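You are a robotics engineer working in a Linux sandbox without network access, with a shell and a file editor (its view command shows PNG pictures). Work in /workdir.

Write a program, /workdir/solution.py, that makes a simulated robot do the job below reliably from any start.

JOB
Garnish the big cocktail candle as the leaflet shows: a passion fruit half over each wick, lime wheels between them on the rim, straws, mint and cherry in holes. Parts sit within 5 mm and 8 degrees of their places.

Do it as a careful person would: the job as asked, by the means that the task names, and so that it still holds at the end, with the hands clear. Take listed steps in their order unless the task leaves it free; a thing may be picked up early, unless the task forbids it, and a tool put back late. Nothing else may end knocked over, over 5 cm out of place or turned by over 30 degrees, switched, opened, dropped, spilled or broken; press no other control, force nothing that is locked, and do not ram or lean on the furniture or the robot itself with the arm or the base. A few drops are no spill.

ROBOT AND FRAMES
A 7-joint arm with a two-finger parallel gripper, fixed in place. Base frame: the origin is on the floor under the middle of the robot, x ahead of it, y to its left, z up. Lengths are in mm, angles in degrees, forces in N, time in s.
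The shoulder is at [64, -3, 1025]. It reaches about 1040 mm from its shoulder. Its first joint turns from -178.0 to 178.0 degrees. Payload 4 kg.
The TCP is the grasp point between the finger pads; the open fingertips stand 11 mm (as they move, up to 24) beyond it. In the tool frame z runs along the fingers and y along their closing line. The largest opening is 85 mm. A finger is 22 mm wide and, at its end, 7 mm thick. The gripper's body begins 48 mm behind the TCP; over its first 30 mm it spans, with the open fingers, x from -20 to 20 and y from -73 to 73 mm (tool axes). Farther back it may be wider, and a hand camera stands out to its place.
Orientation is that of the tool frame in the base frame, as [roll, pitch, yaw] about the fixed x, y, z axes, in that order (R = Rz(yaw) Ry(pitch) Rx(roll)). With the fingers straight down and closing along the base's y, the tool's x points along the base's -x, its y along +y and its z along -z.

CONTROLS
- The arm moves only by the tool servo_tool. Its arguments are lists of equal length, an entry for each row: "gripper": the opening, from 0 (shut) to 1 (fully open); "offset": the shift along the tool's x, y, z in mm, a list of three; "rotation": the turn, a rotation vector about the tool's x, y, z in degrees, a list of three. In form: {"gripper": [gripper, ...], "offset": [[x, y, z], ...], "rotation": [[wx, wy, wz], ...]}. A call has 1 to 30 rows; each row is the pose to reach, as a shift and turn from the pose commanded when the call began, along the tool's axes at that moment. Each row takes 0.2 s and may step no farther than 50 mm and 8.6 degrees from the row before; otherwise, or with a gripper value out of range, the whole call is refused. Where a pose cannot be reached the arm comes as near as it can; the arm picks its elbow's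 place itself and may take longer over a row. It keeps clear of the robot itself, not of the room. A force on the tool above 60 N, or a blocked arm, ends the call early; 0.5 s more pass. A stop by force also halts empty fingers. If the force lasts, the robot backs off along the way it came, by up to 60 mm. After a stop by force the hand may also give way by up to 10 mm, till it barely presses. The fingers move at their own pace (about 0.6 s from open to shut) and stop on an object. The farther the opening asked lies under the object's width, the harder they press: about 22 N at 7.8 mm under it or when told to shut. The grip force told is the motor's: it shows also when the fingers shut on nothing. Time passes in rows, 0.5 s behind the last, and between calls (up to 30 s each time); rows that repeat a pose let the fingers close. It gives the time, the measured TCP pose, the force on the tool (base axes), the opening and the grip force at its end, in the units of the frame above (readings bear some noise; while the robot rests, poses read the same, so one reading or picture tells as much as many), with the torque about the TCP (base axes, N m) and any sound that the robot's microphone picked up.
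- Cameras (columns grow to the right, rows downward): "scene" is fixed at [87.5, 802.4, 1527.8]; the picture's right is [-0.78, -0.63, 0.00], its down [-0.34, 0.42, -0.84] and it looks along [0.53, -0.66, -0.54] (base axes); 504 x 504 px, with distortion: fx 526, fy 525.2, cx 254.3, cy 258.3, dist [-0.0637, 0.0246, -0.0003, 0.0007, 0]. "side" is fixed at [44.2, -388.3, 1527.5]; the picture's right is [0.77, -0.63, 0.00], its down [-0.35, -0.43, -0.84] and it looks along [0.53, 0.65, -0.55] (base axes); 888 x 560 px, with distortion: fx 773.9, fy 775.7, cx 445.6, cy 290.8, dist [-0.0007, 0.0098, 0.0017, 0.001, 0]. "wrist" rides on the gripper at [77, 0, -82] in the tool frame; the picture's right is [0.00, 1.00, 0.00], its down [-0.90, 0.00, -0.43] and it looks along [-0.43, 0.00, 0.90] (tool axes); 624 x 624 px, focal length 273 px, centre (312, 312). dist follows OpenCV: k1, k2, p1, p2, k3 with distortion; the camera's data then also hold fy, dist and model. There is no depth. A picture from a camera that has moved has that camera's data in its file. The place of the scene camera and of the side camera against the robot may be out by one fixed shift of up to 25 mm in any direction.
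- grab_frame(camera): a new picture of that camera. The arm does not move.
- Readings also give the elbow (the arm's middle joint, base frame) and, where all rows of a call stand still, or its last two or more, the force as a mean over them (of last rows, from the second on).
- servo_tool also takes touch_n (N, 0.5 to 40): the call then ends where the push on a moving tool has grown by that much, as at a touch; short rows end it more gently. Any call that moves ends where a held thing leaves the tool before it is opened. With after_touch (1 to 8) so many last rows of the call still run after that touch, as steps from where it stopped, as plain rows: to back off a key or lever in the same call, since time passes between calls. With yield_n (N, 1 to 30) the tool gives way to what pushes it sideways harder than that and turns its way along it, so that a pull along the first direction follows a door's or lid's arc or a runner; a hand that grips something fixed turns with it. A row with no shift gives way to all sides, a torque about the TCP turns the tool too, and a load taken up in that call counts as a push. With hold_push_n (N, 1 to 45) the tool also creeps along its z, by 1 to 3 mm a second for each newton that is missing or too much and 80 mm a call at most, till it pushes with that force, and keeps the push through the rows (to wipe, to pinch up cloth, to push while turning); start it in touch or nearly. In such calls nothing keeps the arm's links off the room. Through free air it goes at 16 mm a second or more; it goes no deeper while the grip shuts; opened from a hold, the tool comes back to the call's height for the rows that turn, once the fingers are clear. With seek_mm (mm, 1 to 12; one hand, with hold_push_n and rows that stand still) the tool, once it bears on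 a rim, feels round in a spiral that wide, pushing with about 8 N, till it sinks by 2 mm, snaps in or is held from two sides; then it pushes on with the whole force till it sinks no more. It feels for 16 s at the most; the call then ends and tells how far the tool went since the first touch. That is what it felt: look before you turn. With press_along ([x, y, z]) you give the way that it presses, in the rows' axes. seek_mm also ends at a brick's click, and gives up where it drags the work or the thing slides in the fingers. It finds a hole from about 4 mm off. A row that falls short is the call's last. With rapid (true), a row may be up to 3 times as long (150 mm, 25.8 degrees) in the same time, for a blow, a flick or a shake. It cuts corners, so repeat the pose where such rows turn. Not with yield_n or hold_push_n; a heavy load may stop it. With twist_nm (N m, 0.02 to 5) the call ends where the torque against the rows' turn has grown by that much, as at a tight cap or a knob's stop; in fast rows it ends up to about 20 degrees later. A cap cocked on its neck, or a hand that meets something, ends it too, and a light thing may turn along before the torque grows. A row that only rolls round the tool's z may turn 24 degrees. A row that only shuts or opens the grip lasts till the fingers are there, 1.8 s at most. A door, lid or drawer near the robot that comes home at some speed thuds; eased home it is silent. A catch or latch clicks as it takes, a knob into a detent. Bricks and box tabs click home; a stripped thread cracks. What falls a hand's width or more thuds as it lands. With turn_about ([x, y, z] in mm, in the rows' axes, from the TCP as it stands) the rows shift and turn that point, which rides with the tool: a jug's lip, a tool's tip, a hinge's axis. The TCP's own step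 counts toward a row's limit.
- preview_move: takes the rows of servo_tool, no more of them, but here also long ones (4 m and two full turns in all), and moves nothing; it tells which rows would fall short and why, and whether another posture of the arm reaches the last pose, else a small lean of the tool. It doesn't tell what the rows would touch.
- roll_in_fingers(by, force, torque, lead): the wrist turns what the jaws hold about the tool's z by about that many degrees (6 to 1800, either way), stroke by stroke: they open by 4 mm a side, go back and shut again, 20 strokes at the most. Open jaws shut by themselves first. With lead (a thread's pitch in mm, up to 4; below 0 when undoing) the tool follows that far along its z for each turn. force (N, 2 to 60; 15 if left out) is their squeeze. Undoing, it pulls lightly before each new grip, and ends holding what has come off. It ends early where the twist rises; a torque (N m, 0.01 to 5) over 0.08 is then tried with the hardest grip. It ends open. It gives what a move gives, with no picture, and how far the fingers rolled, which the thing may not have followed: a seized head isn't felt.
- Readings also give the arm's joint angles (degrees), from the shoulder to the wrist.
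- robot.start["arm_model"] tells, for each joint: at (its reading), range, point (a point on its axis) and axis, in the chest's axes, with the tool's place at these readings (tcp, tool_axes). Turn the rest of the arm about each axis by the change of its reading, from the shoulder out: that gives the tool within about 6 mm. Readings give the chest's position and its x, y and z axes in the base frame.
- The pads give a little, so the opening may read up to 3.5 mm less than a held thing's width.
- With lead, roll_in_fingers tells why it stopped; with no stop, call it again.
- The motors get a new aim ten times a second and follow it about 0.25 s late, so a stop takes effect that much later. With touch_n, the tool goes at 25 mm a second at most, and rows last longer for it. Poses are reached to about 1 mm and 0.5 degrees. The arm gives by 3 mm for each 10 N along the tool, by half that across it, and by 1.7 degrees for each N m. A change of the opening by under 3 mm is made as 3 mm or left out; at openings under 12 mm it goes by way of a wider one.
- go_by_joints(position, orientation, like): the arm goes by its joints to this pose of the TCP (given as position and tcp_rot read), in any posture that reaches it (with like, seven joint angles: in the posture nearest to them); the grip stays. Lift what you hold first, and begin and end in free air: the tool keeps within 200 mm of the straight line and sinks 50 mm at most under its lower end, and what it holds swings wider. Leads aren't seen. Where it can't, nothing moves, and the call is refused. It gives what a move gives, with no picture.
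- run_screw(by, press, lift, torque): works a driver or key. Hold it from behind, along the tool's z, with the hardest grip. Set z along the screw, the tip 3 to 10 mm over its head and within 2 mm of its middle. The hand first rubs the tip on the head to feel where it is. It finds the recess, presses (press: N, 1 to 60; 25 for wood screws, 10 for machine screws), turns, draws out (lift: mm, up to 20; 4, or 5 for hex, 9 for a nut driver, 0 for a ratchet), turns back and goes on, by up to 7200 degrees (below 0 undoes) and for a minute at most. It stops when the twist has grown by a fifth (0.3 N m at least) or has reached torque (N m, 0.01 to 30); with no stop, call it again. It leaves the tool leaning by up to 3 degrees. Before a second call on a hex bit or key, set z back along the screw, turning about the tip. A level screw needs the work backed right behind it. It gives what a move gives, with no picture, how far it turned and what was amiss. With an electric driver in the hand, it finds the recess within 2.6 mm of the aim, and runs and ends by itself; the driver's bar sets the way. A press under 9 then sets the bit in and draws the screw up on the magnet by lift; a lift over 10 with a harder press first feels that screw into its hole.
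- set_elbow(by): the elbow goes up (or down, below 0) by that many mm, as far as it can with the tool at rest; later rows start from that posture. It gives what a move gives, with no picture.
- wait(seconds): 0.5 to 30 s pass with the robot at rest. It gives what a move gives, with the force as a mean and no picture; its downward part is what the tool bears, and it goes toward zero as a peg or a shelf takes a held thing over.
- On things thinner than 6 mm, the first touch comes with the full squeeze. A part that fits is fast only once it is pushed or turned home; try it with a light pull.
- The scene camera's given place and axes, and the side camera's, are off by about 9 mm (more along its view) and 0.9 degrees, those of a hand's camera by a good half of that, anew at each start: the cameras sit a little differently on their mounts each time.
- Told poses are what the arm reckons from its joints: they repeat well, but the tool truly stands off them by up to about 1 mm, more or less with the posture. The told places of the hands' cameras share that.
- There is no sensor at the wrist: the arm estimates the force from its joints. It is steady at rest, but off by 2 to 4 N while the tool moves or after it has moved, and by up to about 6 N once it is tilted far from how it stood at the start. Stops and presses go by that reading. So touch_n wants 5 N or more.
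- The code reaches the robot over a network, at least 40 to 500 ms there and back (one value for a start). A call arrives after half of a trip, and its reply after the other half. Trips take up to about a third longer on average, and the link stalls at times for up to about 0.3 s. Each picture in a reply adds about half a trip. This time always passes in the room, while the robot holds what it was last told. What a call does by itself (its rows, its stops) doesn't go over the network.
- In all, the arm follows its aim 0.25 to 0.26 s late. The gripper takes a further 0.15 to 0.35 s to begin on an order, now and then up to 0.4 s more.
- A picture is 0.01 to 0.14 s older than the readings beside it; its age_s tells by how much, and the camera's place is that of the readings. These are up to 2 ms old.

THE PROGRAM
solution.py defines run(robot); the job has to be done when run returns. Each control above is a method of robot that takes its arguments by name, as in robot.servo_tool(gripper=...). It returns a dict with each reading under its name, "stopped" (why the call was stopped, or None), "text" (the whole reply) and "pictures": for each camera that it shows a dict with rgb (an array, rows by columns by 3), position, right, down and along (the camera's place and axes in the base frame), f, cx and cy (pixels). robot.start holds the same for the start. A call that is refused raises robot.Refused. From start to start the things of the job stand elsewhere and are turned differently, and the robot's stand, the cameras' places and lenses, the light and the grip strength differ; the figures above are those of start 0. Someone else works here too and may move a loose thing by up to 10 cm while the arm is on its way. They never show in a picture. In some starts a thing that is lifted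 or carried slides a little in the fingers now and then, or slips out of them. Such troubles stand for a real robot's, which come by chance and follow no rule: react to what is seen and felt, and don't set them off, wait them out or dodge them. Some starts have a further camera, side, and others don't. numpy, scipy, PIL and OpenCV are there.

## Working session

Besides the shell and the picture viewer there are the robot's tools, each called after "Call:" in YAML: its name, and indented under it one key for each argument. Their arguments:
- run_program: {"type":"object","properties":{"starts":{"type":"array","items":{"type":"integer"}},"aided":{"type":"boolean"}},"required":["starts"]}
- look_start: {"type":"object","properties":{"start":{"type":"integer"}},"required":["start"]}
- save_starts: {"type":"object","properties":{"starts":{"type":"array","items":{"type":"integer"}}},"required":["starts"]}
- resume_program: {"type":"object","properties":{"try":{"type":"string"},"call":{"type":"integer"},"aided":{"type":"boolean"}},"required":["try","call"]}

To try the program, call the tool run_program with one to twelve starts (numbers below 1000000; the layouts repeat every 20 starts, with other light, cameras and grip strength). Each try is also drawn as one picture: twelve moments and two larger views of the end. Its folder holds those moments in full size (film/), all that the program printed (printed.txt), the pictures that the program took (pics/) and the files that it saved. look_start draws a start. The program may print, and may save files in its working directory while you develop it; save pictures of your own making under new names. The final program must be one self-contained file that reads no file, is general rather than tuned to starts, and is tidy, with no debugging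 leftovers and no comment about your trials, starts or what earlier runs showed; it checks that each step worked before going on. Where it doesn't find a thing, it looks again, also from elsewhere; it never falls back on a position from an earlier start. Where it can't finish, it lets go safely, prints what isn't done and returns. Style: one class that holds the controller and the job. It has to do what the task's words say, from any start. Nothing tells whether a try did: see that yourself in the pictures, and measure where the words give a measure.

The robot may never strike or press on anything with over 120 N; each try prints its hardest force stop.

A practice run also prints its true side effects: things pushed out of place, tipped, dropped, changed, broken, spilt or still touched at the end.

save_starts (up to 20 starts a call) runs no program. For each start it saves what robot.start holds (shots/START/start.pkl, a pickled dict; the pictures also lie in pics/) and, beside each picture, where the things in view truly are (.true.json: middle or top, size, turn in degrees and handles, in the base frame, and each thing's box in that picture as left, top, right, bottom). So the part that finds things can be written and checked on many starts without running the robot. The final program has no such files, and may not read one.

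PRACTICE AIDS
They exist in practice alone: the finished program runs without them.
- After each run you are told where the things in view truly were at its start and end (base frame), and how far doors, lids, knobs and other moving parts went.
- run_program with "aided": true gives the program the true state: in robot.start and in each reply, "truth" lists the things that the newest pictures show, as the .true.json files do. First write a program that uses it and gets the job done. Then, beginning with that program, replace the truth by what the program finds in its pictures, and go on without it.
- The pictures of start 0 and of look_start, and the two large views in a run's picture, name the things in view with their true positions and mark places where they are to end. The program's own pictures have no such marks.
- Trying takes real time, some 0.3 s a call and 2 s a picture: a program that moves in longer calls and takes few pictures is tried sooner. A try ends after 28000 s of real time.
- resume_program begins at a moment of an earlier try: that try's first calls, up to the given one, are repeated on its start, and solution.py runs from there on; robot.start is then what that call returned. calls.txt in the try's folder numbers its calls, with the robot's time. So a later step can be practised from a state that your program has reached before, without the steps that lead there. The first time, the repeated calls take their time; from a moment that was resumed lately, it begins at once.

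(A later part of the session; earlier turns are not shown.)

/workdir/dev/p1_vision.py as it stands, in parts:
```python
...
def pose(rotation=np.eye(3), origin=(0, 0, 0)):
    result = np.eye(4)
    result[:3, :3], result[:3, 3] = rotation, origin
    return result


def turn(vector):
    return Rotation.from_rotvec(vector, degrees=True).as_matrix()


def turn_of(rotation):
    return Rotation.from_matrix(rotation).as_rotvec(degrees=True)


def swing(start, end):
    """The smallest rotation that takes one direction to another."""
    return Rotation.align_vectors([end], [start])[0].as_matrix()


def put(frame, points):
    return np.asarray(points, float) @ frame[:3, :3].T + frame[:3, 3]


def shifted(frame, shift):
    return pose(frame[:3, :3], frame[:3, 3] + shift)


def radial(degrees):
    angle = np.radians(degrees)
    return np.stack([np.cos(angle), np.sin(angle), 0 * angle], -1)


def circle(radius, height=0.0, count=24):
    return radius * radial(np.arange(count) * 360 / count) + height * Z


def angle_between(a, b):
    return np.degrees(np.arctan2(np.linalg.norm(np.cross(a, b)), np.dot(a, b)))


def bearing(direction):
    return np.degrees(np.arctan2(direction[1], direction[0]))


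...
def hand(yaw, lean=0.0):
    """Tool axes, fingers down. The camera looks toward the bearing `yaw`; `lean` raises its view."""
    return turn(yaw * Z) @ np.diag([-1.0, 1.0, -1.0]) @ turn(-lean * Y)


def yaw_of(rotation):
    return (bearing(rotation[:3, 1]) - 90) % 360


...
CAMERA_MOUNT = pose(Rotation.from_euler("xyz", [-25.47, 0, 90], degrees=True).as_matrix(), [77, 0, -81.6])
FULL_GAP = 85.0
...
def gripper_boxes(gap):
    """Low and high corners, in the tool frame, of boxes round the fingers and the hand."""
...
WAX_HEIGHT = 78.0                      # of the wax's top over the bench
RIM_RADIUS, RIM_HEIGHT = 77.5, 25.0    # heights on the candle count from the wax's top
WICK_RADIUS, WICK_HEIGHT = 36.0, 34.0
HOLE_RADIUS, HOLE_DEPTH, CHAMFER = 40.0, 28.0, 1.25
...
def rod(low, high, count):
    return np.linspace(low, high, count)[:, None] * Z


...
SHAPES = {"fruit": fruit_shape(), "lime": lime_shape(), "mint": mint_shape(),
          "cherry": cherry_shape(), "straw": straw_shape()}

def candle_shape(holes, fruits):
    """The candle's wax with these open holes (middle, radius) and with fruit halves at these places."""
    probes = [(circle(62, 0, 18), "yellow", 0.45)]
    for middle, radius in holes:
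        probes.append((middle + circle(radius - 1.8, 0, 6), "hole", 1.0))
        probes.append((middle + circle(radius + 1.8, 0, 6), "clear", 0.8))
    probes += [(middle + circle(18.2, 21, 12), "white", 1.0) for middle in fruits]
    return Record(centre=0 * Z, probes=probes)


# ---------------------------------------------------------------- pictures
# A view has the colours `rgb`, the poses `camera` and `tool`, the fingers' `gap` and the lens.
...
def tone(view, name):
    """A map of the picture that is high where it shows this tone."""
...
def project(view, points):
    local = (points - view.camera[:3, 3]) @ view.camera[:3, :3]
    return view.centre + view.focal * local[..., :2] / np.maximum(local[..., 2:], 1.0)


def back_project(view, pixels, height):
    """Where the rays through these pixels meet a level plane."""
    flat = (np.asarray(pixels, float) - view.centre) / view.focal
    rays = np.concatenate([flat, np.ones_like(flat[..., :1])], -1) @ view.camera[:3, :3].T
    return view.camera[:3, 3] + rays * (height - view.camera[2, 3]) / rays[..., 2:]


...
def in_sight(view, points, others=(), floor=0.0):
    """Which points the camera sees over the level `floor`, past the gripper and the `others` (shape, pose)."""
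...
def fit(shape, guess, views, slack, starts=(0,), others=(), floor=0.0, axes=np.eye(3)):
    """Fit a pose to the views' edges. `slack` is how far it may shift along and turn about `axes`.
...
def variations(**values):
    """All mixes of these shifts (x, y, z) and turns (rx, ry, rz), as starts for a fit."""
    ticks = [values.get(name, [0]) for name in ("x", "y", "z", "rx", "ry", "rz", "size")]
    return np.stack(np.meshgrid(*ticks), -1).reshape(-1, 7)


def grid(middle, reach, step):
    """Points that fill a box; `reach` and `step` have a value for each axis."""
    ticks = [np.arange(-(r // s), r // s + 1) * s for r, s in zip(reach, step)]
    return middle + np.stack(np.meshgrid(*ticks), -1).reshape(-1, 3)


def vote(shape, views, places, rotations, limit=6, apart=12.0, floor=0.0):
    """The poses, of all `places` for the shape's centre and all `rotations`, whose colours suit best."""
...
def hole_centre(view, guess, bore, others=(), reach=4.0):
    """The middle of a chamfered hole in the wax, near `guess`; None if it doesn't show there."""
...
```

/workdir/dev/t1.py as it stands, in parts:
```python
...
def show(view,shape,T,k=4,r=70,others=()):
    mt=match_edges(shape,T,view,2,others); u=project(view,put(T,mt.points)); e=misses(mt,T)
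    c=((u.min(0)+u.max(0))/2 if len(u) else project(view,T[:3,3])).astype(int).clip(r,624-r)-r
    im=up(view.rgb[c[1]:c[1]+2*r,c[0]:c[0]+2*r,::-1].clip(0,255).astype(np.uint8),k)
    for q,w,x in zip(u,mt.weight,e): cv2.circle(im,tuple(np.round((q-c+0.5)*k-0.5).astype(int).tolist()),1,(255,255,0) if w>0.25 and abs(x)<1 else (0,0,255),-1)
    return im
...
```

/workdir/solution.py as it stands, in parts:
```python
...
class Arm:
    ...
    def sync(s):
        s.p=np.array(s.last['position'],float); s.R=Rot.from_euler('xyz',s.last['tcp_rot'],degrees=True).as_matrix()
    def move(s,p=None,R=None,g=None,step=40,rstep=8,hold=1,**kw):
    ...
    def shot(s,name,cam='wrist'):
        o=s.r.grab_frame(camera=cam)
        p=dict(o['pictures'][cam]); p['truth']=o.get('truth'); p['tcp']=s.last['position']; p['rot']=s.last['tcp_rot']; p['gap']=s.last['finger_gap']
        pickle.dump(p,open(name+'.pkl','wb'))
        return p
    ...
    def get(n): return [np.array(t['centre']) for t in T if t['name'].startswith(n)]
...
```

View /workdir/dev/a.png

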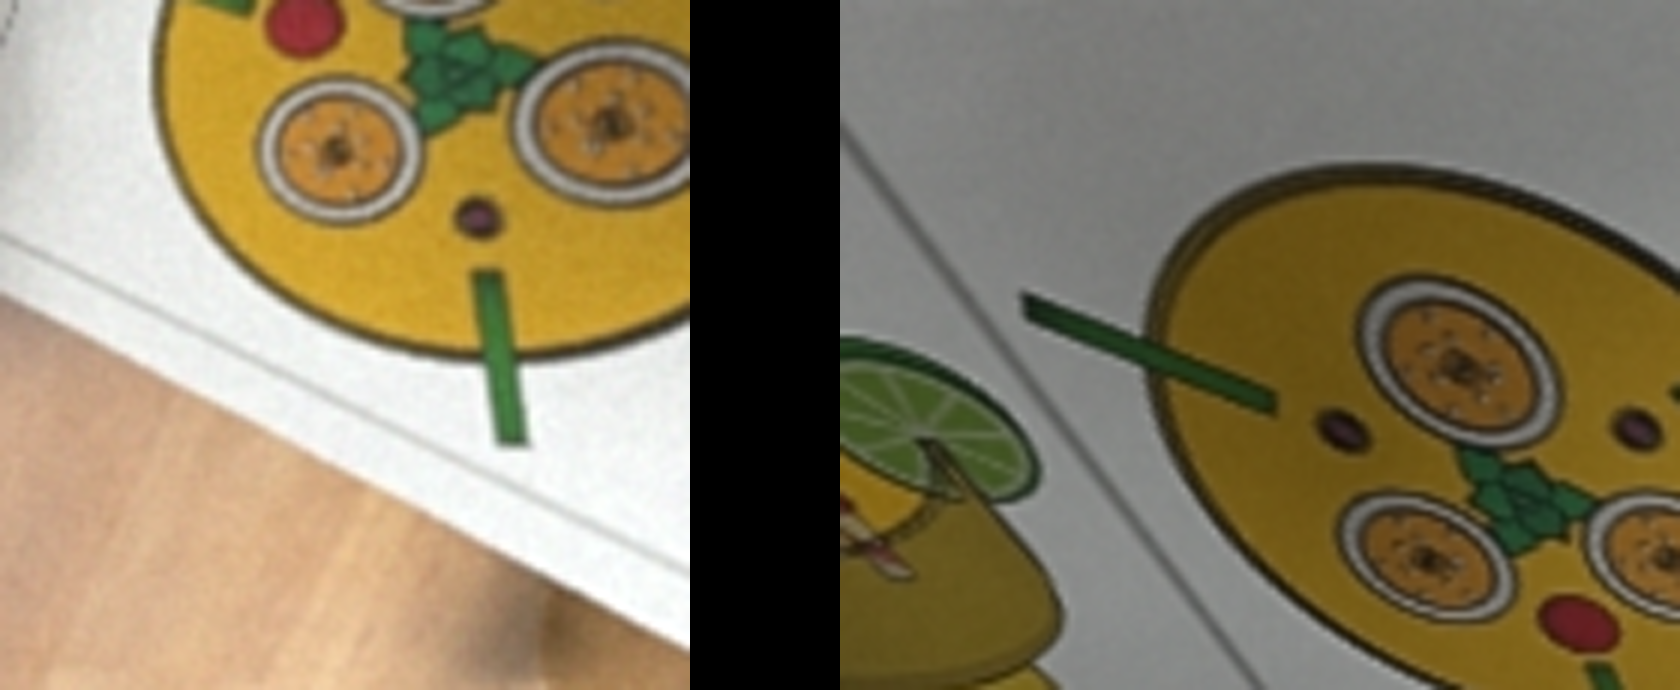

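```bash
cd /workdir/dev; python - <<'E'
s=open('p1_vision.py').read()
a=s.index('def candle_shape'); b=s.index('# ---------------------------------------------------------------- pictures')
s=s[:a]+'''WAX = Record(centre=0 * Z, probes=[(np.vstack([circle(r, 0, r // 3) for r in (25, 45, 60, 70)]), "yellow", 1.0),
                                   (circle(100), "plain", 1.0)])
CANDLE_CLOUD = np.vstack([circle(r, h, 96) for r, h in ((76, RIM_HEIGHT), (80, RIM_HEIGHT), (80, 0), (80, -25))]
                         + [WICK_RADIUS * radial(angle) + rod(4, WICK_HEIGHT, 6) for angle in (60, 180, 300)]
                         + [circle(r, 0, r) for r in range(5, 80, 10)])


def candle_shape(holes, fruits):
    """The candle's wax with these places' holes open and with fruit halves at those places."""
    probes = []
    for place in holes:
        probes.append((place.mouth + circle(place.bore - 1.2, 0, 6), "hole", 1.0))
        probes.append((place.mouth + circle(place.bore + 2.2, 0, 6), "clear", 0.8))
    probes += [(place.mouth + circle(18.2, 21, 12), "white", 1.0) for place in fruits]
    return Record(centre=0 * Z, probes=probes)


def cloud_of(shape):
    """Points all over the shape's surface."""
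    points = []
    for corners, _ in shape.solids:
        low, high = corners[:, 2].min(), corners[:, 2].max()
        points.append(corners[::1 + len(corners) // 100])
        points += [corners[corners[:, 2] == low][::4] + rise * Z for rise in np.arange(5, high - low, 5) if high - low > 50]
    return np.vstack(points)


'''+s[b:]
open('p1_vision.py','w').write(s)
E
cat > p2_job.py <<'E'


def spots(view, name, height, radius, step):
    """Points at this height that show the tone within `radius`, one for every `step` pixels."""
    size = 2 * int(radius * view.focal / (view.camera[2, 3] - height)) + 1
    near = cv2.dilate(tone(view, name), np.ones((size, size), np.uint8))[::step, ::step]
    points = back_project(view, np.argwhere(near > 0.6)[:, ::-1] * step, height)
    return points[in_sight(view, points) & (np.linalg.norm(points - view.camera[:3, 3], axis=1) < 700)]


def clearance(tool, gap, points):
    """The distance from the hand to the nearest of these points."""
    local = put(np.linalg.inv(tool), points)
    boxes = gripper_boxes(gap)[:, None]
    return np.linalg.norm(np.maximum(boxes[..., 0, :] - local, local - boxes[..., 1, :]).clip(0), axis=2).min()


def twist(tool):
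    """How far the wrist is rolled from the middle of its range."""
    return (yaw_of(tool[:3, :3]) - bearing(tool[:3, 3])) % 360 - 180


def spins(angles):
    return [turn(angle * Z) for angle in angles]


# ---------------------------------------------------------------- the job

def kind(name, shape, **facts):
    return Record(name=name, shape=shape, cloud=cloud_of(shape), **facts)


# rest: height of its origin over the bench where it waits; pinch: the point between the pads;
# beyond: how far that lies beyond the TCP; yaws: the ways it can be gripped; entry: the length of its fit.
FRUIT = kind("passion fruit half", SHAPES["fruit"], rest=8, pinch=19 * Z, beyond=10, width=40.5, spare=14,
             yaws=range(0, 360, 15), spins=[0], entry=WICK_HEIGHT)
LIME = kind("lime wheel", SHAPES["lime"], rest=37, pinch=13 * Z, beyond=14, width=7, spare=16,
            yaws=[0, 180], spins=range(0, 180, 10), entry=22)
MINT = kind("mint sprig", SHAPES["mint"], rest=5, pinch=84.6 * Z, beyond=12, width=34, spare=12,
            yaws=range(0, 360, 60), spins=range(0, 120, 20), entry=HOLE_DEPTH)
CHERRY = kind("cherry pick", SHAPES["cherry"], rest=5, pinch=69.5 * Z, beyond=13, width=20.4, spare=12,
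              yaws=range(0, 360, 15), spins=[0], entry=HOLE_DEPTH)
STRAW = kind("straw", SHAPES["straw"], rest=6, pinch=96 * Z, beyond=13, width=8, spare=14,
             yaws=range(0, 360, 15), spins=[0], entry=HOLE_DEPTH)


def place(part, radius, angle, height, turns, bore=None):
    """A part's seat in the candle's frame, whose x points from the middle of the wax to the cherry's hole."""
    mouth = radius * radial(angle)
    return Record(kind=part, mouth=mouth, bore=bore,
                  seats=[pose(spin, mouth + height * Z) for spin in spins(angle + np.array(turns))])


ANY_TURN = range(0, 360, 10)
PLACES = ([place(FRUIT, WICK_RADIUS, angle, 0, ANY_TURN) for angle in (60, 180, 300)]
          + [place(LIME, RIM_RADIUS, angle, 27, [0, 180]) for angle in (0, 120, 240)]
          + [place(MINT, 0, 0, -HOLE_DEPTH, [60, 180, 300], bore=2.45),
             place(CHERRY, HOLE_RADIUS, 0, -HOLE_DEPTH, ANY_TURN, bore=2.45)]
          + [place(STRAW, HOLE_RADIUS, angle, -HOLE_DEPTH, ANY_TURN, bore=4.45) for angle in (120, 240)])

BENCH_HEIGHT = 900.0
TOUCH = 6.0


class Trouble(Exception):
    """The job can't go on."""


class Slipped(Exception):
    """The part is no longer in the fingers."""


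class Garnisher:
    def __init__(self, robot):
        self.robot = robot
        self.reading = robot.start
        self.opening = FULL_GAP
        self.mount = CAMERA_MOUNT
        self.greys = []
        self.bench = BENCH_HEIGHT
        self.candle = None
        self.loose = []      # parts that wait: kind, pose
        self.seated = []     # parts on the candle: place, pose in the candle's frame
        self.held = None     # the part in the fingers: kind, pose in the tool frame

    # ------------------------------------------------------------ moving

    @property
    def tool(self):
        rotation = Rotation.from_euler("xyz", self.reading["tcp_rot"], degrees=True).as_matrix()
        return pose(rotation, self.reading["position"])

    def servo(self, shifts, turns, **guard):
        self.reading = self.robot.servo_tool(gripper=[self.opening / FULL_GAP] * len(shifts),
                                             offset=np.asarray(shifts).tolist(), rotation=np.asarray(turns).tolist(), **guard)
        if self.held and self.reading["finger_gap"] < self.held.kind.width / 3:
            self.held = None
            raise Slipped
        return not self.reading["stopped"]

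    def move(self, target, step=35.0, touch=None):
        """Go straight to a pose, `step` mm a row; False where something stops the arm first."""
        roll = twist(target) - twist(self.tool)
        if abs(roll) > 140:
            halfway = pose(turn(roll / 2 * Z) @ self.tool[:3, :3], (self.tool + target)[:3, 3] / 2)
            if not self.move(halfway, step, touch):
                return False
        for _ in range(12):
            change = np.linalg.inv(self.tool) @ target
            shift, spin = change[:3, 3], turn_of(change[:3, :3])
            rows = int(max(np.linalg.norm(shift) / step, np.linalg.norm(spin) / 8)) + 1
            shares = np.minimum(np.arange(1, min(rows + 1, 30) + 1) / rows, 1)[:, None]
            if not self.servo(shares * shift, shares * spin, **({"touch_n": touch} if touch else {})):
                return False
            if rows <= 30:
                break
        return True

    def settle(self, target):
        """Take out what is left of the way to a pose."""
        for _ in range(3):
            change = np.linalg.inv(self.tool) @ target
            if np.linalg.norm(change[:3, 3]) < 0.25 and np.linalg.norm(turn_of(change[:3, :3])) < 0.15:
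                break
            self.move(target, 10)

    def grip(self, opening):
        self.opening = float(np.clip(opening, 0, FULL_GAP))
        self.servo(np.zeros((3, 3)), np.zeros((3, 3)))

    def things(self, without=None):
        """The parts that stand about, as (kind, pose)."""
        return ([(part.kind, part.pose) for part in self.loose if part is not without]
                + [(part.place.kind, self.candle @ part.pose) for part in self.seated if part is not without])

    def obstacles(self, without=None):
        return np.vstack([put(self.candle, CANDLE_CLOUD)] + [put(frame, part.cloud) for part, frame in self.things(without)])

    def occluders(self, without=None):
        held = [(self.held.kind, self.tool @ self.held.pose)] if self.held and self.held is not without else []
        return [(part.shape, frame) for part, frame in self.things(without) + held]

    def raised(self, tool):
        """This pose, high enough for the hand and what it holds to pass over everything."""
        points = gripper_boxes(self.opening)[:, np.indices((2, 2, 2)).reshape(3, -1).T, [0, 1, 2]].reshape(-1, 3)
        if self.held:
            points = np.vstack([points, put(self.held.pose, self.held.kind.cloud)])
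        top = max(self.obstacles()[:, 2].max() if self.candle is not None else 0, self.bench + 120)
        return shifted(tool, max(0, top + 14 - put(tool, points)[:, 2].min()) * Z)

    def travel(self, target):
        """Go up, across and down to a pose."""
        over = self.raised(target)
        for waypoint, touch in ((self.raised(self.tool), None), (over, None), (target, 2 * TOUCH)):
            far = np.linalg.norm((waypoint - self.tool)[:3, 3]) > 2 or waypoint is over
            if far and not self.move(waypoint, touch=touch):
                raise Trouble(f"the arm was stopped on its way ({self.reading['stopped']})")

    # ------------------------------------------------------------ looking

    def look(self):
        picture = self.robot.grab_frame(camera="wrist")["pictures"]["wrist"]
        rgb = np.float32(picture["rgb"])
        self.greys.append(rgb[590:620, 280:340].mean((0, 1)))   # the gripper's body is a neutral grey
        grey = np.mean(self.greys, axis=0)
        return Record(rgb=rgb * np.float32(grey.mean() / grey), maps={}, tool=self.tool, camera=self.tool @ self.mount,
                      gap=self.reading["finger_gap"], focal=picture["f"],
                      centre=np.array([picture["cx"], picture["cy"]]) - 0.5)

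    def look_at(self, point, yaw, lean, distance, aside=0.0):
        axes = hand(yaw, lean)
        self.travel(pose(axes, point - axes @ put(self.mount, [aside, 0, distance])))
        return self.look()

    def open_holes(self):
        return [place for place in PLACES if place.bore and all(part.place is not place for part in self.seated)]

    def holes_in(self, view, candle):
        """The open holes that this view shows near their places, with their middles."""
        found = [(place, hole_centre(view, put(candle, place.mouth), place.bore, self.occluders() if self.seated or self.held else ()))
                 for place in self.open_holes()]
        return [(place, middle) for place, middle in found if middle is not None]

    def match_candle(self, view, middle, reach, yaws):
        fruits = [part.place for part in self.seated if part.place.kind is FRUIT]
        found = vote(candle_shape(self.open_holes(), fruits), [view], grid(middle, reach, (2, 2, 6)), spins(yaws), 1, floor=0.25)
        return found[0].pose if found and found[0].score > 0.3 else None

    def find_candle(self):
        """Search the bench for the candle, then tell its turn from straight above."""
        level = self.bench + WAX_HEIGHT
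        for x, y in ((450, 0), (520, 220), (520, -220), (640, 0)):
            self.travel(pose(hand(180, -10), [x, y, self.bench + 390]))
            view = self.look()
            for disc in vote(WAX, [view], spots(view, "yellow", level, 30, 4), [np.eye(3)], limit=2, apart=120):
                for lean in (-25, -10) if disc.score > 0.35 else ():
                    view = self.look_at(disc.pose[:3, 3], 180, lean, 260)
                    candle = self.match_candle(view, disc.pose[:3, 3], (30, 30, 12), range(0, 360, 3))
                    if candle is not None:
                        return candle
        raise Trouble("the candle was not found")

    def calibrate(self):
        """Look at the holes from all sides, and solve for the camera's mount and the candle's pose."""
        for _ in range(3):
            self.candle = rough = self.find_candle()
            middle, yaw = np.append(rough[:2, 3], self.bench + WAX_HEIGHT), bearing(rough[:3, 0])
            sightings = []
            for stand in ((180, -20, 200, -75), (180, -20, 200, 75), (90, -5, 190), (180, 0, 180), (270, -5, 190), (270, -25, 250, 60)):
                view = self.look_at(middle, *stand)
                candle = self.match_candle(view, middle, (22, 22, 12), yaw + np.arange(-6, 7, 2))
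                if candle is not None:
                    sightings += [(view, place.mouth, project(view, point)) for place, point in self.holes_in(view, candle)]

            def solved(change):
                return (CAMERA_MOUNT @ pose(turn(change[3:6]), change[:3]),
                        pose(turn((yaw + change[9]) * Z), middle + change[6:9]))

            def errors(change):
                mount, candle = solved(change)
                for view, _, _ in sightings:
                    view.camera = view.tool @ mount
                misfit = [project(view, put(candle, mouth)) - pixel for view, mouth, pixel in sightings]
                return np.append(misfit, 0.2 * change / [6, 6, 8, 1, 1, 1, 30, 30, 10, 5])

            result = least_squares(errors, np.zeros(10), loss="soft_l1", f_scale=0.4)
            if len(sightings) >= 16 and np.percentile(abs(result.fun), 90) < 0.8:
                self.mount, self.candle = solved(result.x)
                self.bench = self.candle[2, 3] - WAX_HEIGHT
                return
        raise Trouble("the candle's holes could not be measured")

    def track_candle(self, view):
        """Correct the candle's pose by the holes in view; False where they aren't near their places."""
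        found = self.holes_in(view, self.candle)
        if not found:
            return False
        mouths, middles = np.array([place.mouth for place, _ in found]), np.array([middle for _, middle in found])

        def moved(change):
            return shifted(self.candle, [change[0], change[1], 0]) @ pose(turn(change[2] * Z))

        result = least_squares(lambda change: np.append(put(moved(change), mouths) - middles, change * [0.03, 0.03, 0.3]),
                               np.zeros(3), loss="soft_l1", f_scale=0.3)
        if np.median(np.linalg.norm(put(moved(result.x), mouths) - middles, axis=1)) > 0.8:
            return False
        self.candle = moved(result.x)
        return True

    def refind_candle(self):
        for _ in range(2):
            candle = self.find_candle()
            self.candle = pose(candle[:3, :3], np.append(candle[:2, 3], self.bench + WAX_HEIGHT))
            if self.track_candle(self.look_at(self.candle[:3, 3], 180, -25, 230)):
                return
        raise Trouble("the candle's holes were not found again")

    def survey(self, offset=(0, 0)):
        """List the parts that wait on the bench."""
        middle = np.append(self.candle[:2, 3] + offset, self.bench + 50)
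        views = [self.look_at(middle + side * Y, 180, -20, 350) for side in (-110, 110)]
        self.loose = []
        for part in (FRUIT, LIME, MINT, CHERRY, STRAW):
            height = self.bench + part.rest + part.shape.centre[2]
            places = np.vstack([spots(view, FIRST_TONE[part.name], height, 12, 2) for view in views])
            places = places[np.linalg.norm(places[:, :2] - self.candle[:2, 3], axis=1) > 95]
            found = vote(part.shape, views, places, spins(part.spins), limit=5, apart=25)
            self.loose += [Record(kind=part, pose=one.pose, score=one.score) for one in found if one.score > 0.45]

    # ------------------------------------------------------------ picking

    def grasps(self, part, frame):
        """Tool poses in which the fingers can take this part."""
        for yaw in part.yaws:
            pinch = part.pinch - 10 * radial(round(yaw / 120 + 0.01) * 120 if yaw % 120 == 0 else yaw + 180) * (part is MINT)
            axes = frame[:3, :3] @ hand(yaw)
            yield pose(axes, put(frame, pinch) - part.beyond * axes[:, 2])

    def hand_cost(self, tool, gap, points):
        """Low for a pose with room round the open hand, the wrist within its range and little turning."""
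        points = points[np.linalg.norm(points[:, :2] - tool[:2, 3], axis=1) < 130]
        room = min(clearance(shifted(tool, rise * Z), gap, points) for rise in (0, 15, 30)) if len(points) else 99
        return (max(0, 10 - room) ** 2 + max(0, abs(twist(tool)) - 145) ** 2 + 3 * max(0, tool[0, 0])
                + abs(twist(tool) - twist(self.tool)) / 100)

    def best_grasp(self, part, near=None):
        gap, points = part.kind.width + part.kind.spare, self.obstacles(part)
        options = list(self.grasps(part.kind, part.pose))
        if near is not None:
            return min(options, key=lambda tool: np.linalg.norm(turn_of(tool[:3, :3].T @ near[:3, :3])))
        return min(options, key=lambda tool: self.hand_cost(tool, gap, points))

    def examine(self, part):
        """Measure a waiting part from two sides and end above it; returns the grasp, or None if it's gone."""
        kind, grasp = part.kind, self.best_grasp(part)
        self.opening = FULL_GAP
        hover = self.raised(shifted(grasp, 40 * Z))
        self.travel(shifted(hover, 20 * Z - 70 * grasp[:3, 1] * np.sign(grasp[:3, 1] @ (grasp - self.tool)[:3, 3])))
        views = [self.look()]
        self.travel(hover)
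        views.append(self.look())
        floor = self.bench + 31 if kind.rest < 8 else 0
        starts = variations(x=[-3, 3], y=[-3, 3], rz={STRAW.name: [0, 120, 240], MINT.name: [-15, 15]}.get(kind.name, [0]))
        found = fit(kind.shape, part.pose, views, [5, 5, 2, 3, 3, 400 if kind is STRAW else 15], starts, self.occluders(part), floor)
        part.score = found.score
        if found.score < 0.5:
            return None
        part.pose = found.pose
        return self.best_grasp(part, grasp)

    def pick(self, kind):
        """Take a part of this kind and lift it out of its holder."""
        for offset in ((0, 0), (0, 0), (0, 0), (80, 150), (80, -150), (-60, 0), (150, 0)):
            waiting = [part for part in self.loose if part.kind is kind]
            if waiting:
                part = max(waiting, key=lambda part: part.score)
                grasp = self.examine(part)
                if grasp is not None and self.take(part, grasp):
                    return
            self.survey(offset)
        raise Trouble(f"no {kind.name} could be found and taken")

    def take(self, part, grasp):
        kind, axis = part.kind, part.pose[:3, 2]
        self.opening = kind.width + kind.spare
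        above = shifted(grasp, -34 * grasp[:3, 2])
        self.move(above, 15)
        self.settle(above)
        if self.move(grasp, 4, TOUCH):
            self.settle(grasp)
            self.grip(0)
            if abs(self.reading["finger_gap"] - kind.width) < 4:
                self.loose = [other for other in self.loose if other is not part]
                held = np.linalg.inv(self.tool) @ part.pose
                self.held = Record(kind=kind, pose=held)
                self.move(shifted(self.tool, 30 * axis), 4)
                return True
            self.grip(kind.width + kind.spare)
        self.move(above, 10)
        return False

    # ------------------------------------------------------------ placing

    def measure_held(self, view, others):
        """Fit the part in the fingers, where it may have slid; False if it doesn't show."""
        kind = self.held.kind
        guess, axes = view.tool @ self.held.pose, view.tool[:3, :3]
        spin = 400 if kind is STRAW else 5
        found = fit(kind.shape, guess, [view], [3, 1.5, 3, 5, 5, spin], HELD_STARTS[kind.name], others, self.candle[2, 3] + 1, axes)
        self.held.score = found.score
        if found.score > 0.45:
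            self.held.pose = np.linalg.inv(view.tool) @ found.pose
        return found.score > 0.45

    def tool_for(self, seat, rise=0.0):
        """The tool pose that holds the part `rise` above this seat."""
        return shifted(self.candle @ seat, rise * Z) @ np.linalg.inv(self.held.pose)

    def best_seat(self, place):
        """The turn of the part that leaves the hand most room and the camera a view of the holes."""
        kind, points = place.kind, self.obstacles()
        holes = [place] if place.bore else self.open_holes()
        rims = put(self.candle, np.vstack([hole.mouth + circle(hole.bore + 2, 0, 8) for hole in holes]))
        others = self.occluders(self.held)

        def cost(seat):
            hover = self.tool_for(seat, kind.entry + HOVER)
            view = Record(tool=hover, camera=hover @ self.mount, **self.lens)
            view.gap = kind.width
            seen = in_sight(view, rims, others + [(kind.shape, hover @ self.held.pose)]).mean()
            if place.bore:
                seen += in_sight(view, put(hover @ self.held.pose, rod(0, 30, 4)), others).mean()
            return self.hand_cost(self.tool_for(seat), kind.width + RELEASE, points) - 20 * seen

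        return min(place.seats, key=cost)

    def line_up(self, place):
        """Bring the part to hover straight over its seat, by sight; returns that seat."""
        rise = place.kind.entry + HOVER
        for _ in range(3):
            seat = self.best_seat(place)
            self.travel(self.raised(self.tool_for(seat, rise)))
            for round in range(6):
                view = self.look()
                seen = self.measure_held(view, self.occluders(self.held))
                tracked = self.track_candle(view)
                if not tracked and not (round == 0 and place.bore):
                    break
                seat = self.like_held(place, seat)
                goal = self.tool_for(seat, rise)
                miss = (self.candle @ seat - self.tool @ self.held.pose)[:3, 3] + rise * Z
                if not self.move(shifted(goal, max(0, -miss[2]) * Z), 10, 2 * TOUCH) or not self.move(goal, 5, TOUCH):
                    self.move(self.raised(self.tool), 10)
                    break
                self.settle(goal)
                if seen and tracked and np.linalg.norm(miss[:2]) < 2.0 and abs(miss[2]) < 12:
                    return seat
            self.refind_candle()
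        raise Trouble(f"the {place.kind.name} could not be lined up with its place")

    def like_held(self, place, seat):
        """For a part that may sit at any turn, the seat that keeps its present turn."""
        if len(place.seats) <= 3:
            return seat
        now = (np.linalg.inv(self.candle) @ self.tool @ self.held.pose)[:3, :3]
        return pose(swing(now[:, 2], Z) @ now, seat[:3, 3])

    def height_over(self, seat):
        return (self.tool @ self.held.pose - self.candle @ seat)[2, 3]

    def insert(self, place):
        """Lower the part into its seat by feel, and let go only once it is seen to be there."""
        kind = place.kind
        for nudge in (0, 0, 1.5, -1.5, 3, -3):
            seat = self.line_up(place)
            aside = nudge * radial(bearing(self.tool[:3, 0]))
            for rise, step in ((kind.entry + 5, 4), (kind.entry - 6, 1), (4, 2), (-2, 1)):
                if not self.move(shifted(self.tool_for(seat, rise), aside), step, TOUCH):
                    break
            self.measure_held(self.look(), self.occluders(self.held))
            miss = (self.tool @ self.held.pose - self.candle @ seat)[:3, 3]
            if miss[2] < 8 and np.linalg.norm(miss[:2]) < 4:
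                part = Record(place=place, pose=seat)
                self.held = None
                self.grip(kind.width + RELEASE)
                self.move(self.raised(shifted(self.tool, 45 * Z)), 8)
                self.seated.append(part)
                return part
            self.move(shifted(self.tool, max(5, kind.entry + HOVER - miss[2]) * Z), 5)
        raise Trouble(f"the {kind.name} did not go into its place")

    def sits(self, part, views):
        """Whether the views show this part in its seat."""
        kind, seat = part.place.kind, self.candle @ part.pose
        starts = variations(rz=[0, 120, 240]) if kind is STRAW else variations(x=[-1.5, 1.5], y=[-1.5, 1.5])
        found = fit(kind.shape, seat, views, [3, 3, 3, 4, 4, 400 if kind is STRAW else 6], starts,
                    self.occluders(part), self.candle[2, 3] + 1)
        middle = kind.cloud.mean(0)
        part.score = found.score
        part.off = np.linalg.norm(put(found.pose, middle) - put(seat, middle)), angle_between(found.pose[:3, 2], Z)
        return found.score > 0.4 and part.off[0] < 5 and part.off[1] < 8

    def garnish(self, place):
        for _ in range(4):
            try:
                self.pick(place.kind)
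                part = self.insert(place)
            except Slipped:
                self.survey()
                continue
            self.grip(FULL_GAP)
            if self.sits(part, [self.look()]):
                return
            return
        raise Trouble(f"the {place.kind.name} did not stay in its place")

    # ------------------------------------------------------------ the whole job

    def get_ready(self):
        self.move(shifted(self.tool, max(0, self.bench + 390 - self.tool[2, 3]) * Z))
        angles = Rotation.from_matrix(hand(180, -10)).as_euler("xyz", degrees=True)
        self.reading = self.robot.go_by_joints(position=[450, 0, self.bench + 390], orientation=angles.tolist(),
                                               like=[0, 10, 0, 70, 0, 100, 0])
        view = self.look()
        self.lens = dict(rgb=view.rgb, focal=view.focal, centre=view.centre)
        self.calibrate()
        self.survey()

    def run(self):
        try:
            self.get_ready()
            for place in PLACES:
                self.garnish(place)
            print("The candle is garnished.")
        except (Trouble, self.robot.Refused) as trouble:
            print(f"Not done: {trouble}.")
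        self.move(shifted(self.tool, max(0, self.bench + 320 - self.tool[2, 3]) * Z))


HOVER, RELEASE = 16, 12
FIRST_TONE = {FRUIT.name: "orange", LIME.name: "green", MINT.name: "green", CHERRY.name: "red", STRAW.name: "pink"}
HELD_STARTS = {FRUIT.name: variations(x=[-4, 0, 4], ry=[-6, 0, 6]), LIME.name: variations(x=[-4, 0, 4], z=[-3, 3]),
               MINT.name: variations(x=[-3, 0, 3], rx=[-5, 0, 5], ry=[-6, 0, 6]),
               CHERRY.name: variations(x=[-3, 3], rx=[-10, -5, 0, 5, 10], ry=[-8, 0, 8]),
               STRAW.name: variations(ry=[-5, 0, 5], rz=[0, 120, 240])}


def run(robot):
    Garnisher(robot).run()
E
cat > p3_debug.py <<'E'


# ---- development wrapper
import pickle as _pk, time as _time, traceback as _tb
np.set_printoptions(precision=1, suppress=True, linewidth=200)
_N = {"passion fruit half": ("pass", 10.5), "lime wheel": ("lime", 0), "mint sprig": ("mint", 48.5), "cherry pick": ("cher", 40), "straw": ("stri", 55)}
class _Spy:
    def __init__(s, r): s.r = r; s.start = r.start; s.Refused = r.Refused; s.truth = r.start.get("truth"); s.n = 0; s.seen = {}
    def __getattr__(s, k):
        f = getattr(s.r, k)
        def g(**kw):
            o = f(**kw); s.n += 1
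            if k == "grab_frame": s.truth = o.get("truth")
            if o.get("stopped"): print("   stop[%d] t=%.0f" % (s.n, o["time"]), o["stopped"], np.array(o["position"]), np.array(o["wrist_force"]), o["finger_gap"])
            return o
        return g
def _err(self, kind, frame, axes=np.eye(3)):
    T = [t for t in (self.robot.truth or []) if t["name"].startswith(_N[kind.name][0])]
    mid = put(frame, _N[kind.name][1] * Z)
    if not T: return "at %s tilt %.1f" % (mid, angle_between(frame[:3, 2], Z))
    t = min(T, key=lambda t: np.linalg.norm(t["centre"] - mid))
    return "err %s tilt %.1f/%s" % ((mid - t["centre"]) @ axes, angle_between(frame[:3, 2], Z), t["tilt"])
class _Dev(Garnisher):
    k = 0
    def look(self):
        v = super().look(); self.k += 1; v.k = self.k
        _pk.dump(dict(png=cv2.imencode(".png", v.rgb.clip(0, 255).astype(np.uint8))[1], tool=v.tool, camera=v.camera, gap=v.gap, focal=v.focal, centre=v.centre, truth=self.robot.truth, call=self.robot.n,
                      candle=self.candle, bench=self.bench, mount=self.mount, held=self.held and (self.held.kind.name, self.held.pose), seated=[([p is q.place for p in PLACES].index(True), q.pose) for q in self.seated], loose=[(p.kind.name, p.pose) for p in self.loose]), open("v%03d.pkl" % self.k, "wb"))
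        for t in self.robot.truth or []:
            if "centre" in t and t["name"][:4] in ("big ", "pick", "frui", "garn"):
                old = self.robot.seen.get(t["name"])
                if old and (np.linalg.norm(np.subtract(old[0], t["centre"])) > 1.8 or abs(old[1] - t["yaw"]) > 1.5): print("   MOVED v%d" % self.k, t["name"], old, t["centre"], t["yaw"])
                self.robot.seen[t["name"]] = (t["centre"], t["yaw"])
        return v
    def calibrate(self):
        super().calibrate(); d = np.linalg.inv(CAMERA_MOUNT) @ self.mount
        print("cal v%d" % self.k, d[:3, 3], turn_of(d[:3, :3]), self.candle[:3, 3], "%.1f" % bearing(self.candle[:3, 0]), [(t["centre"], t["yaw"] - 90) for t in self.robot.truth or [] if t["name"].startswith("big")])
    def survey(self, *a, **k):
        t = _time.process_time(); r = super().survey(*a, **k); print("survey v%d %.1fs" % (self.k, _time.process_time() - t), " | ".join("%s %.2f %s" % (p.kind.name[:4], p.score, _err(self, p.kind, p.pose).split(" tilt")[0]) for p in self.loose)); return r
    def examine(self, part):
        g = super().examine(part); print("examine v%d c%d t=%.0f" % (self.k, self.robot.n, self.reading["time"]), part.kind.name, "%.2f" % part.score, _err(self, part.kind, part.pose), None if g is None else "yaw %.0f tilt %.0f" % (yaw_of(g[:3, :3]), angle_between(g[:3, 2], -Z))); return g
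    def take(self, part, grasp):
        r = super().take(part, grasp); print("  take", r, self.reading["finger_gap"]); return r
    def measure_held(self, view, *a, **k):
        old = self.held.pose; r = super().measure_held(view, *a, **k); c = self.held.kind.pinch
        print("  held v%d %.2f" % (view.k, self.held.score), _err(self, self.held.kind, view.tool @ self.held.pose, view.tool[:3, :3]), "moved", put(self.held.pose, c) - put(old, c), turn_of(self.held.pose[:3, :3] @ old[:3, :3].T), "z %.1f yaw %.0f gap %.1f" % ((view.tool @ self.held.pose)[2, 3] - self.candle[2, 3], yaw_of(view.tool[:3, :3]), view.gap)); return r
    def track_candle(self, view, *a, **k):
        old = self.candle; r = super().track_candle(view, *a, **k); d = (self.candle - old)[:2, 3]
        if not r or np.linalg.norm(d) > 0.7: print("  track v%d" % view.k, r, d)
        return r
    def sits(self, part, views):
        r = super().sits(part, views); print("  sits v%d" % views[-1].k, r, "%.2f" % part.score, np.array(part.off), _err(self, part.place.kind, self.candle @ part.pose)); return r
def run(robot):
    spy = _Spy(robot); d = _Dev(spy)
    try: d.run()
    except Exception: print(_tb.format_exc())
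    print("time", d.reading["time"], "calls", spy.n, "pictures", d.k)
E
cat > mk.sh <<'E'
cd /workdir/dev; cat p1_vision.py p2_job.py > prog.py; if [ "$1" = final ]; then cp prog.py ../solution.py; else cat prog.py p3_debug.py > ../solution.py; fi; python -c "import prog"
E
sh mk.sh
```

```text
(no output)
```

```bash
cd /workdir/dev; python - <<'E'
s=open('p2_job.py').read()
s=s.replace("radial(round(yaw / 120 + 0.01) * 120 if yaw % 120 == 0 else yaw + 180)","radial(yaw)").replace("yaws=range(0, 360, 60)","yaws=[0, 120, 240]")
open('p2_job.py','w').write(s)
E
sh mk.sh
```

```text
(no output)
```

Call:
run_program:
  starts: [2]
  aided: true

```text
start 2: the program ran to its end; ended at 520 s after 353 calls; force stops 0; side effects: none; picture: runs/007_start2/film.png
truly, at the start (base frame, mm): big cocktail candle middle [481.0, 107.0, 956.0], turned -54.0 degrees; passion fruit half middle [414.0, 375.0, 919.0], turned -90.0 degrees; passion fruit half middle [480.0, 375.0, 919.0], turned -90.0 degrees; passion fruit half middle [546.0, 375.0, 919.0], turned -90.0 degrees; lime wheel middle [422.0, 285.0, 937.0], turned -90.0 degrees; lime wheel middle [480.0, 285.0, 937.0], turned -90.0 degrees; lime wheel middle [538.0, 285.0, 937.0], turned -90.0 degrees; striped wax straw middle [524.0, -93.0, 961.0], turned -98.0 degrees; striped wax straw middle [513.0, -173.0, 961.0], turned -98.0 degrees; cherry pick middle [432.0, -163.0, 946.0], turned -98.0 degrees; mint sprig middle [443.0, -84.0, 955.0], turned -98.0 degrees; pick board middle [479.0, -128.0, 915.0], turned -98.0 degrees
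truly, at the end (base frame, mm): big cocktail candle middle [481.0, 107.0, 956.0], turned -54.0 degrees; passion fruit half middle [448.0, 122.0, 989.0], turned -34.0 degrees; passion fruit half middle [485.0, 70.0, 989.0], turned -116.0 degrees; passion fruit half middle [510.0, 128.0, 989.0], turned 11.0 degrees; lime wheel middle [473.0, 185.0, 1005.0], turned 95.0 degrees; lime wheel middle [551.0, 75.0, 1005.0], turned -25.0 degrees; lime wheel middle [418.0, 63.0, 1005.0], turned 33.0 degrees; striped wax straw middle [524.0, -93.0, 961.0], turned -97.0 degrees; striped wax straw middle [513.0, -173.0, 961.0], turned -97.0 degrees; cherry pick middle [449.0, 83.0, 990.0], turned -142.0 degrees; mint sprig middle [481.0, 103.0, 998.0], turned -84.0 degrees; garnish leaflet middle [710.0, 315.0, 1033.0], turned -90.0 degrees; steel pouring jug middle [809.0, 34.0, 978.0], turned 38.0 degrees; fruit board middle [480.0, 330.0, 917.0], turned -90.0 degrees; cardboard wick holder middle [958.0, 284.0, 1066.0], turned -90.0 degrees; cocktail glass candle middle [956.0, 283.0, 1003.0], turned -90.0 degrees
truly, parts that move: kitchen scale tare button slides from 0 (shut) to 2 (open) mm: -0 at the start, -0 to -0 on the way, -0 at the end
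70.5] | pass 0.50 err [123.7  18.9 -70.5] | pass 0.50 err [187.   44.9 -70.5] | lime 0.55 err [-11.6  39.1 -68. ] | lime 0.48 err [  8.8 -34.  -68. ] | lime 0.46 err [-28.8  17.8 -68. ] | mint 0.46 err [-16.7  98.8 -44.5]
survey v66 0.8s pass 0.68 err [177.7   1.8 -70.5] | pass 0.64 err [184.2  87.5 -70.5] | pass 0.52 err [118.7 132.1 -70.5] | pass 0.50 err [187.9  46.3 -70.5] | pass 0.50 err [124.9  21.9 -70.5] | lime 0.54 err [-12.   39.2 -68. ] | lime 0.47 err [  8.5 -34.9 -68. ] | lime 0.45 err [-31.9  15.5 -68. ] | mint 0.46 err [ 83.6 -41.  -44.5] | mint 0.45 err [-16.7  99.5 -44.5]
survey v68 1.1s pass 0.64 err [413.7 155.1 -70.5] | pass 0.56 err [161.5 -26.2 -70.5] | pass 0.55 err [413.2 365.9 -70.5] | pass 0.52 err [161.4  61.4 -70.5] | pass 0.52 err [387.9 366.9 -70.5] | lime 0.49 err [-32.2  11.8 -68. ] | lime 0.48 err [355.5   0.8 -68. ] | lime 0.48 err [356.2 249.1 -68. ] | lime 0.47 err [264.7 147.9 -68. ] | lime 0.47 err [-52.7 -24.2 -68. ] | mint 0.56 err [383.8  17.3 -44.5] | mint 0.55 err [ 81.6 -45.7 -44.5] | mint 0.49 err [-77.1 -55.8 -44.5] | mint 0.47 err [378.9 190.9 -44.5]
survey v70 0.5s pass 0.58 err [161.1 116.5 -70.5] | pass 0.54 err [126.8 129.6 -70.5] | pass 0.50 err [129.   26.  -70.5] | pass 0.49 err [155.6  25.3 -70.5] | pass 0.49 err [168.9  73.4 -70.5] | lime 0.49 err [-34.4  21.4 -68. ] | lime 0.49 err [-50.8  -0.7 -68. ] | lime 0.49 err [356.6 332.8 -68. ] | mint 0.63 err [-85.7 -37.8 -44.5] | mint 0.49 err [383.1 261.  -44.5]
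survey v72 0.6s pass 0.69 err [198.2  88.6 -70.5] | pass 0.65 err [192.5   3.7 -70.5] | pass 0.59 err [168.6  -4.5 -70.5] | pass 0.53 err [120.4 132.5 -70.5] | pass 0.50 err [199.8  39.5 -70.5] | lime 0.56 err [  4.   26.1 -68. ] | lime 0.50 err [-12.4 -40.4 -68. ] | lime 0.49 err [  5.1  52.6 -68. ] | lime 0.47 err [ 20.9 -33.8 -68. ] | mint 0.50 err [-75.  -54.9 -44.5]
survey v74 0.9s pass 0.70 err [147.2  90.1 -70.5] | pass 0.68 err [142.6  -1.9 -70.5] | pass 0.65 err [333.8 -57.4 -70.5] | pass 0.61 err [343.5 -86.2 -70.5] | pass 0.48 err [128.9  19.8 -70.5] | lime 0.54 err [426.2 -13.3 -68. ] | lime 0.48 err [505.8 312.1 -68. ] | lime 0.48 err [422.2  63.8 -68. ] | lime 0.48 err [ 420.8 -133.3  -68. ] | lime 0.46 err [278.7 171.4 -68. ] | mint 0.63 err [458.5  -4.3 -44.5] | mint 0.54 err [464.5  40.9 -44.5] | mint 0.54 err [-80.6 -48.9 -44.5] | mint 0.52 err [329.6 142.6 -44.5] | mint 0.51 err [ 460.8 -165.1  -44.5]
Not done: no straw could be found and taken.
time 519.6 calls 353 pictures 74
```

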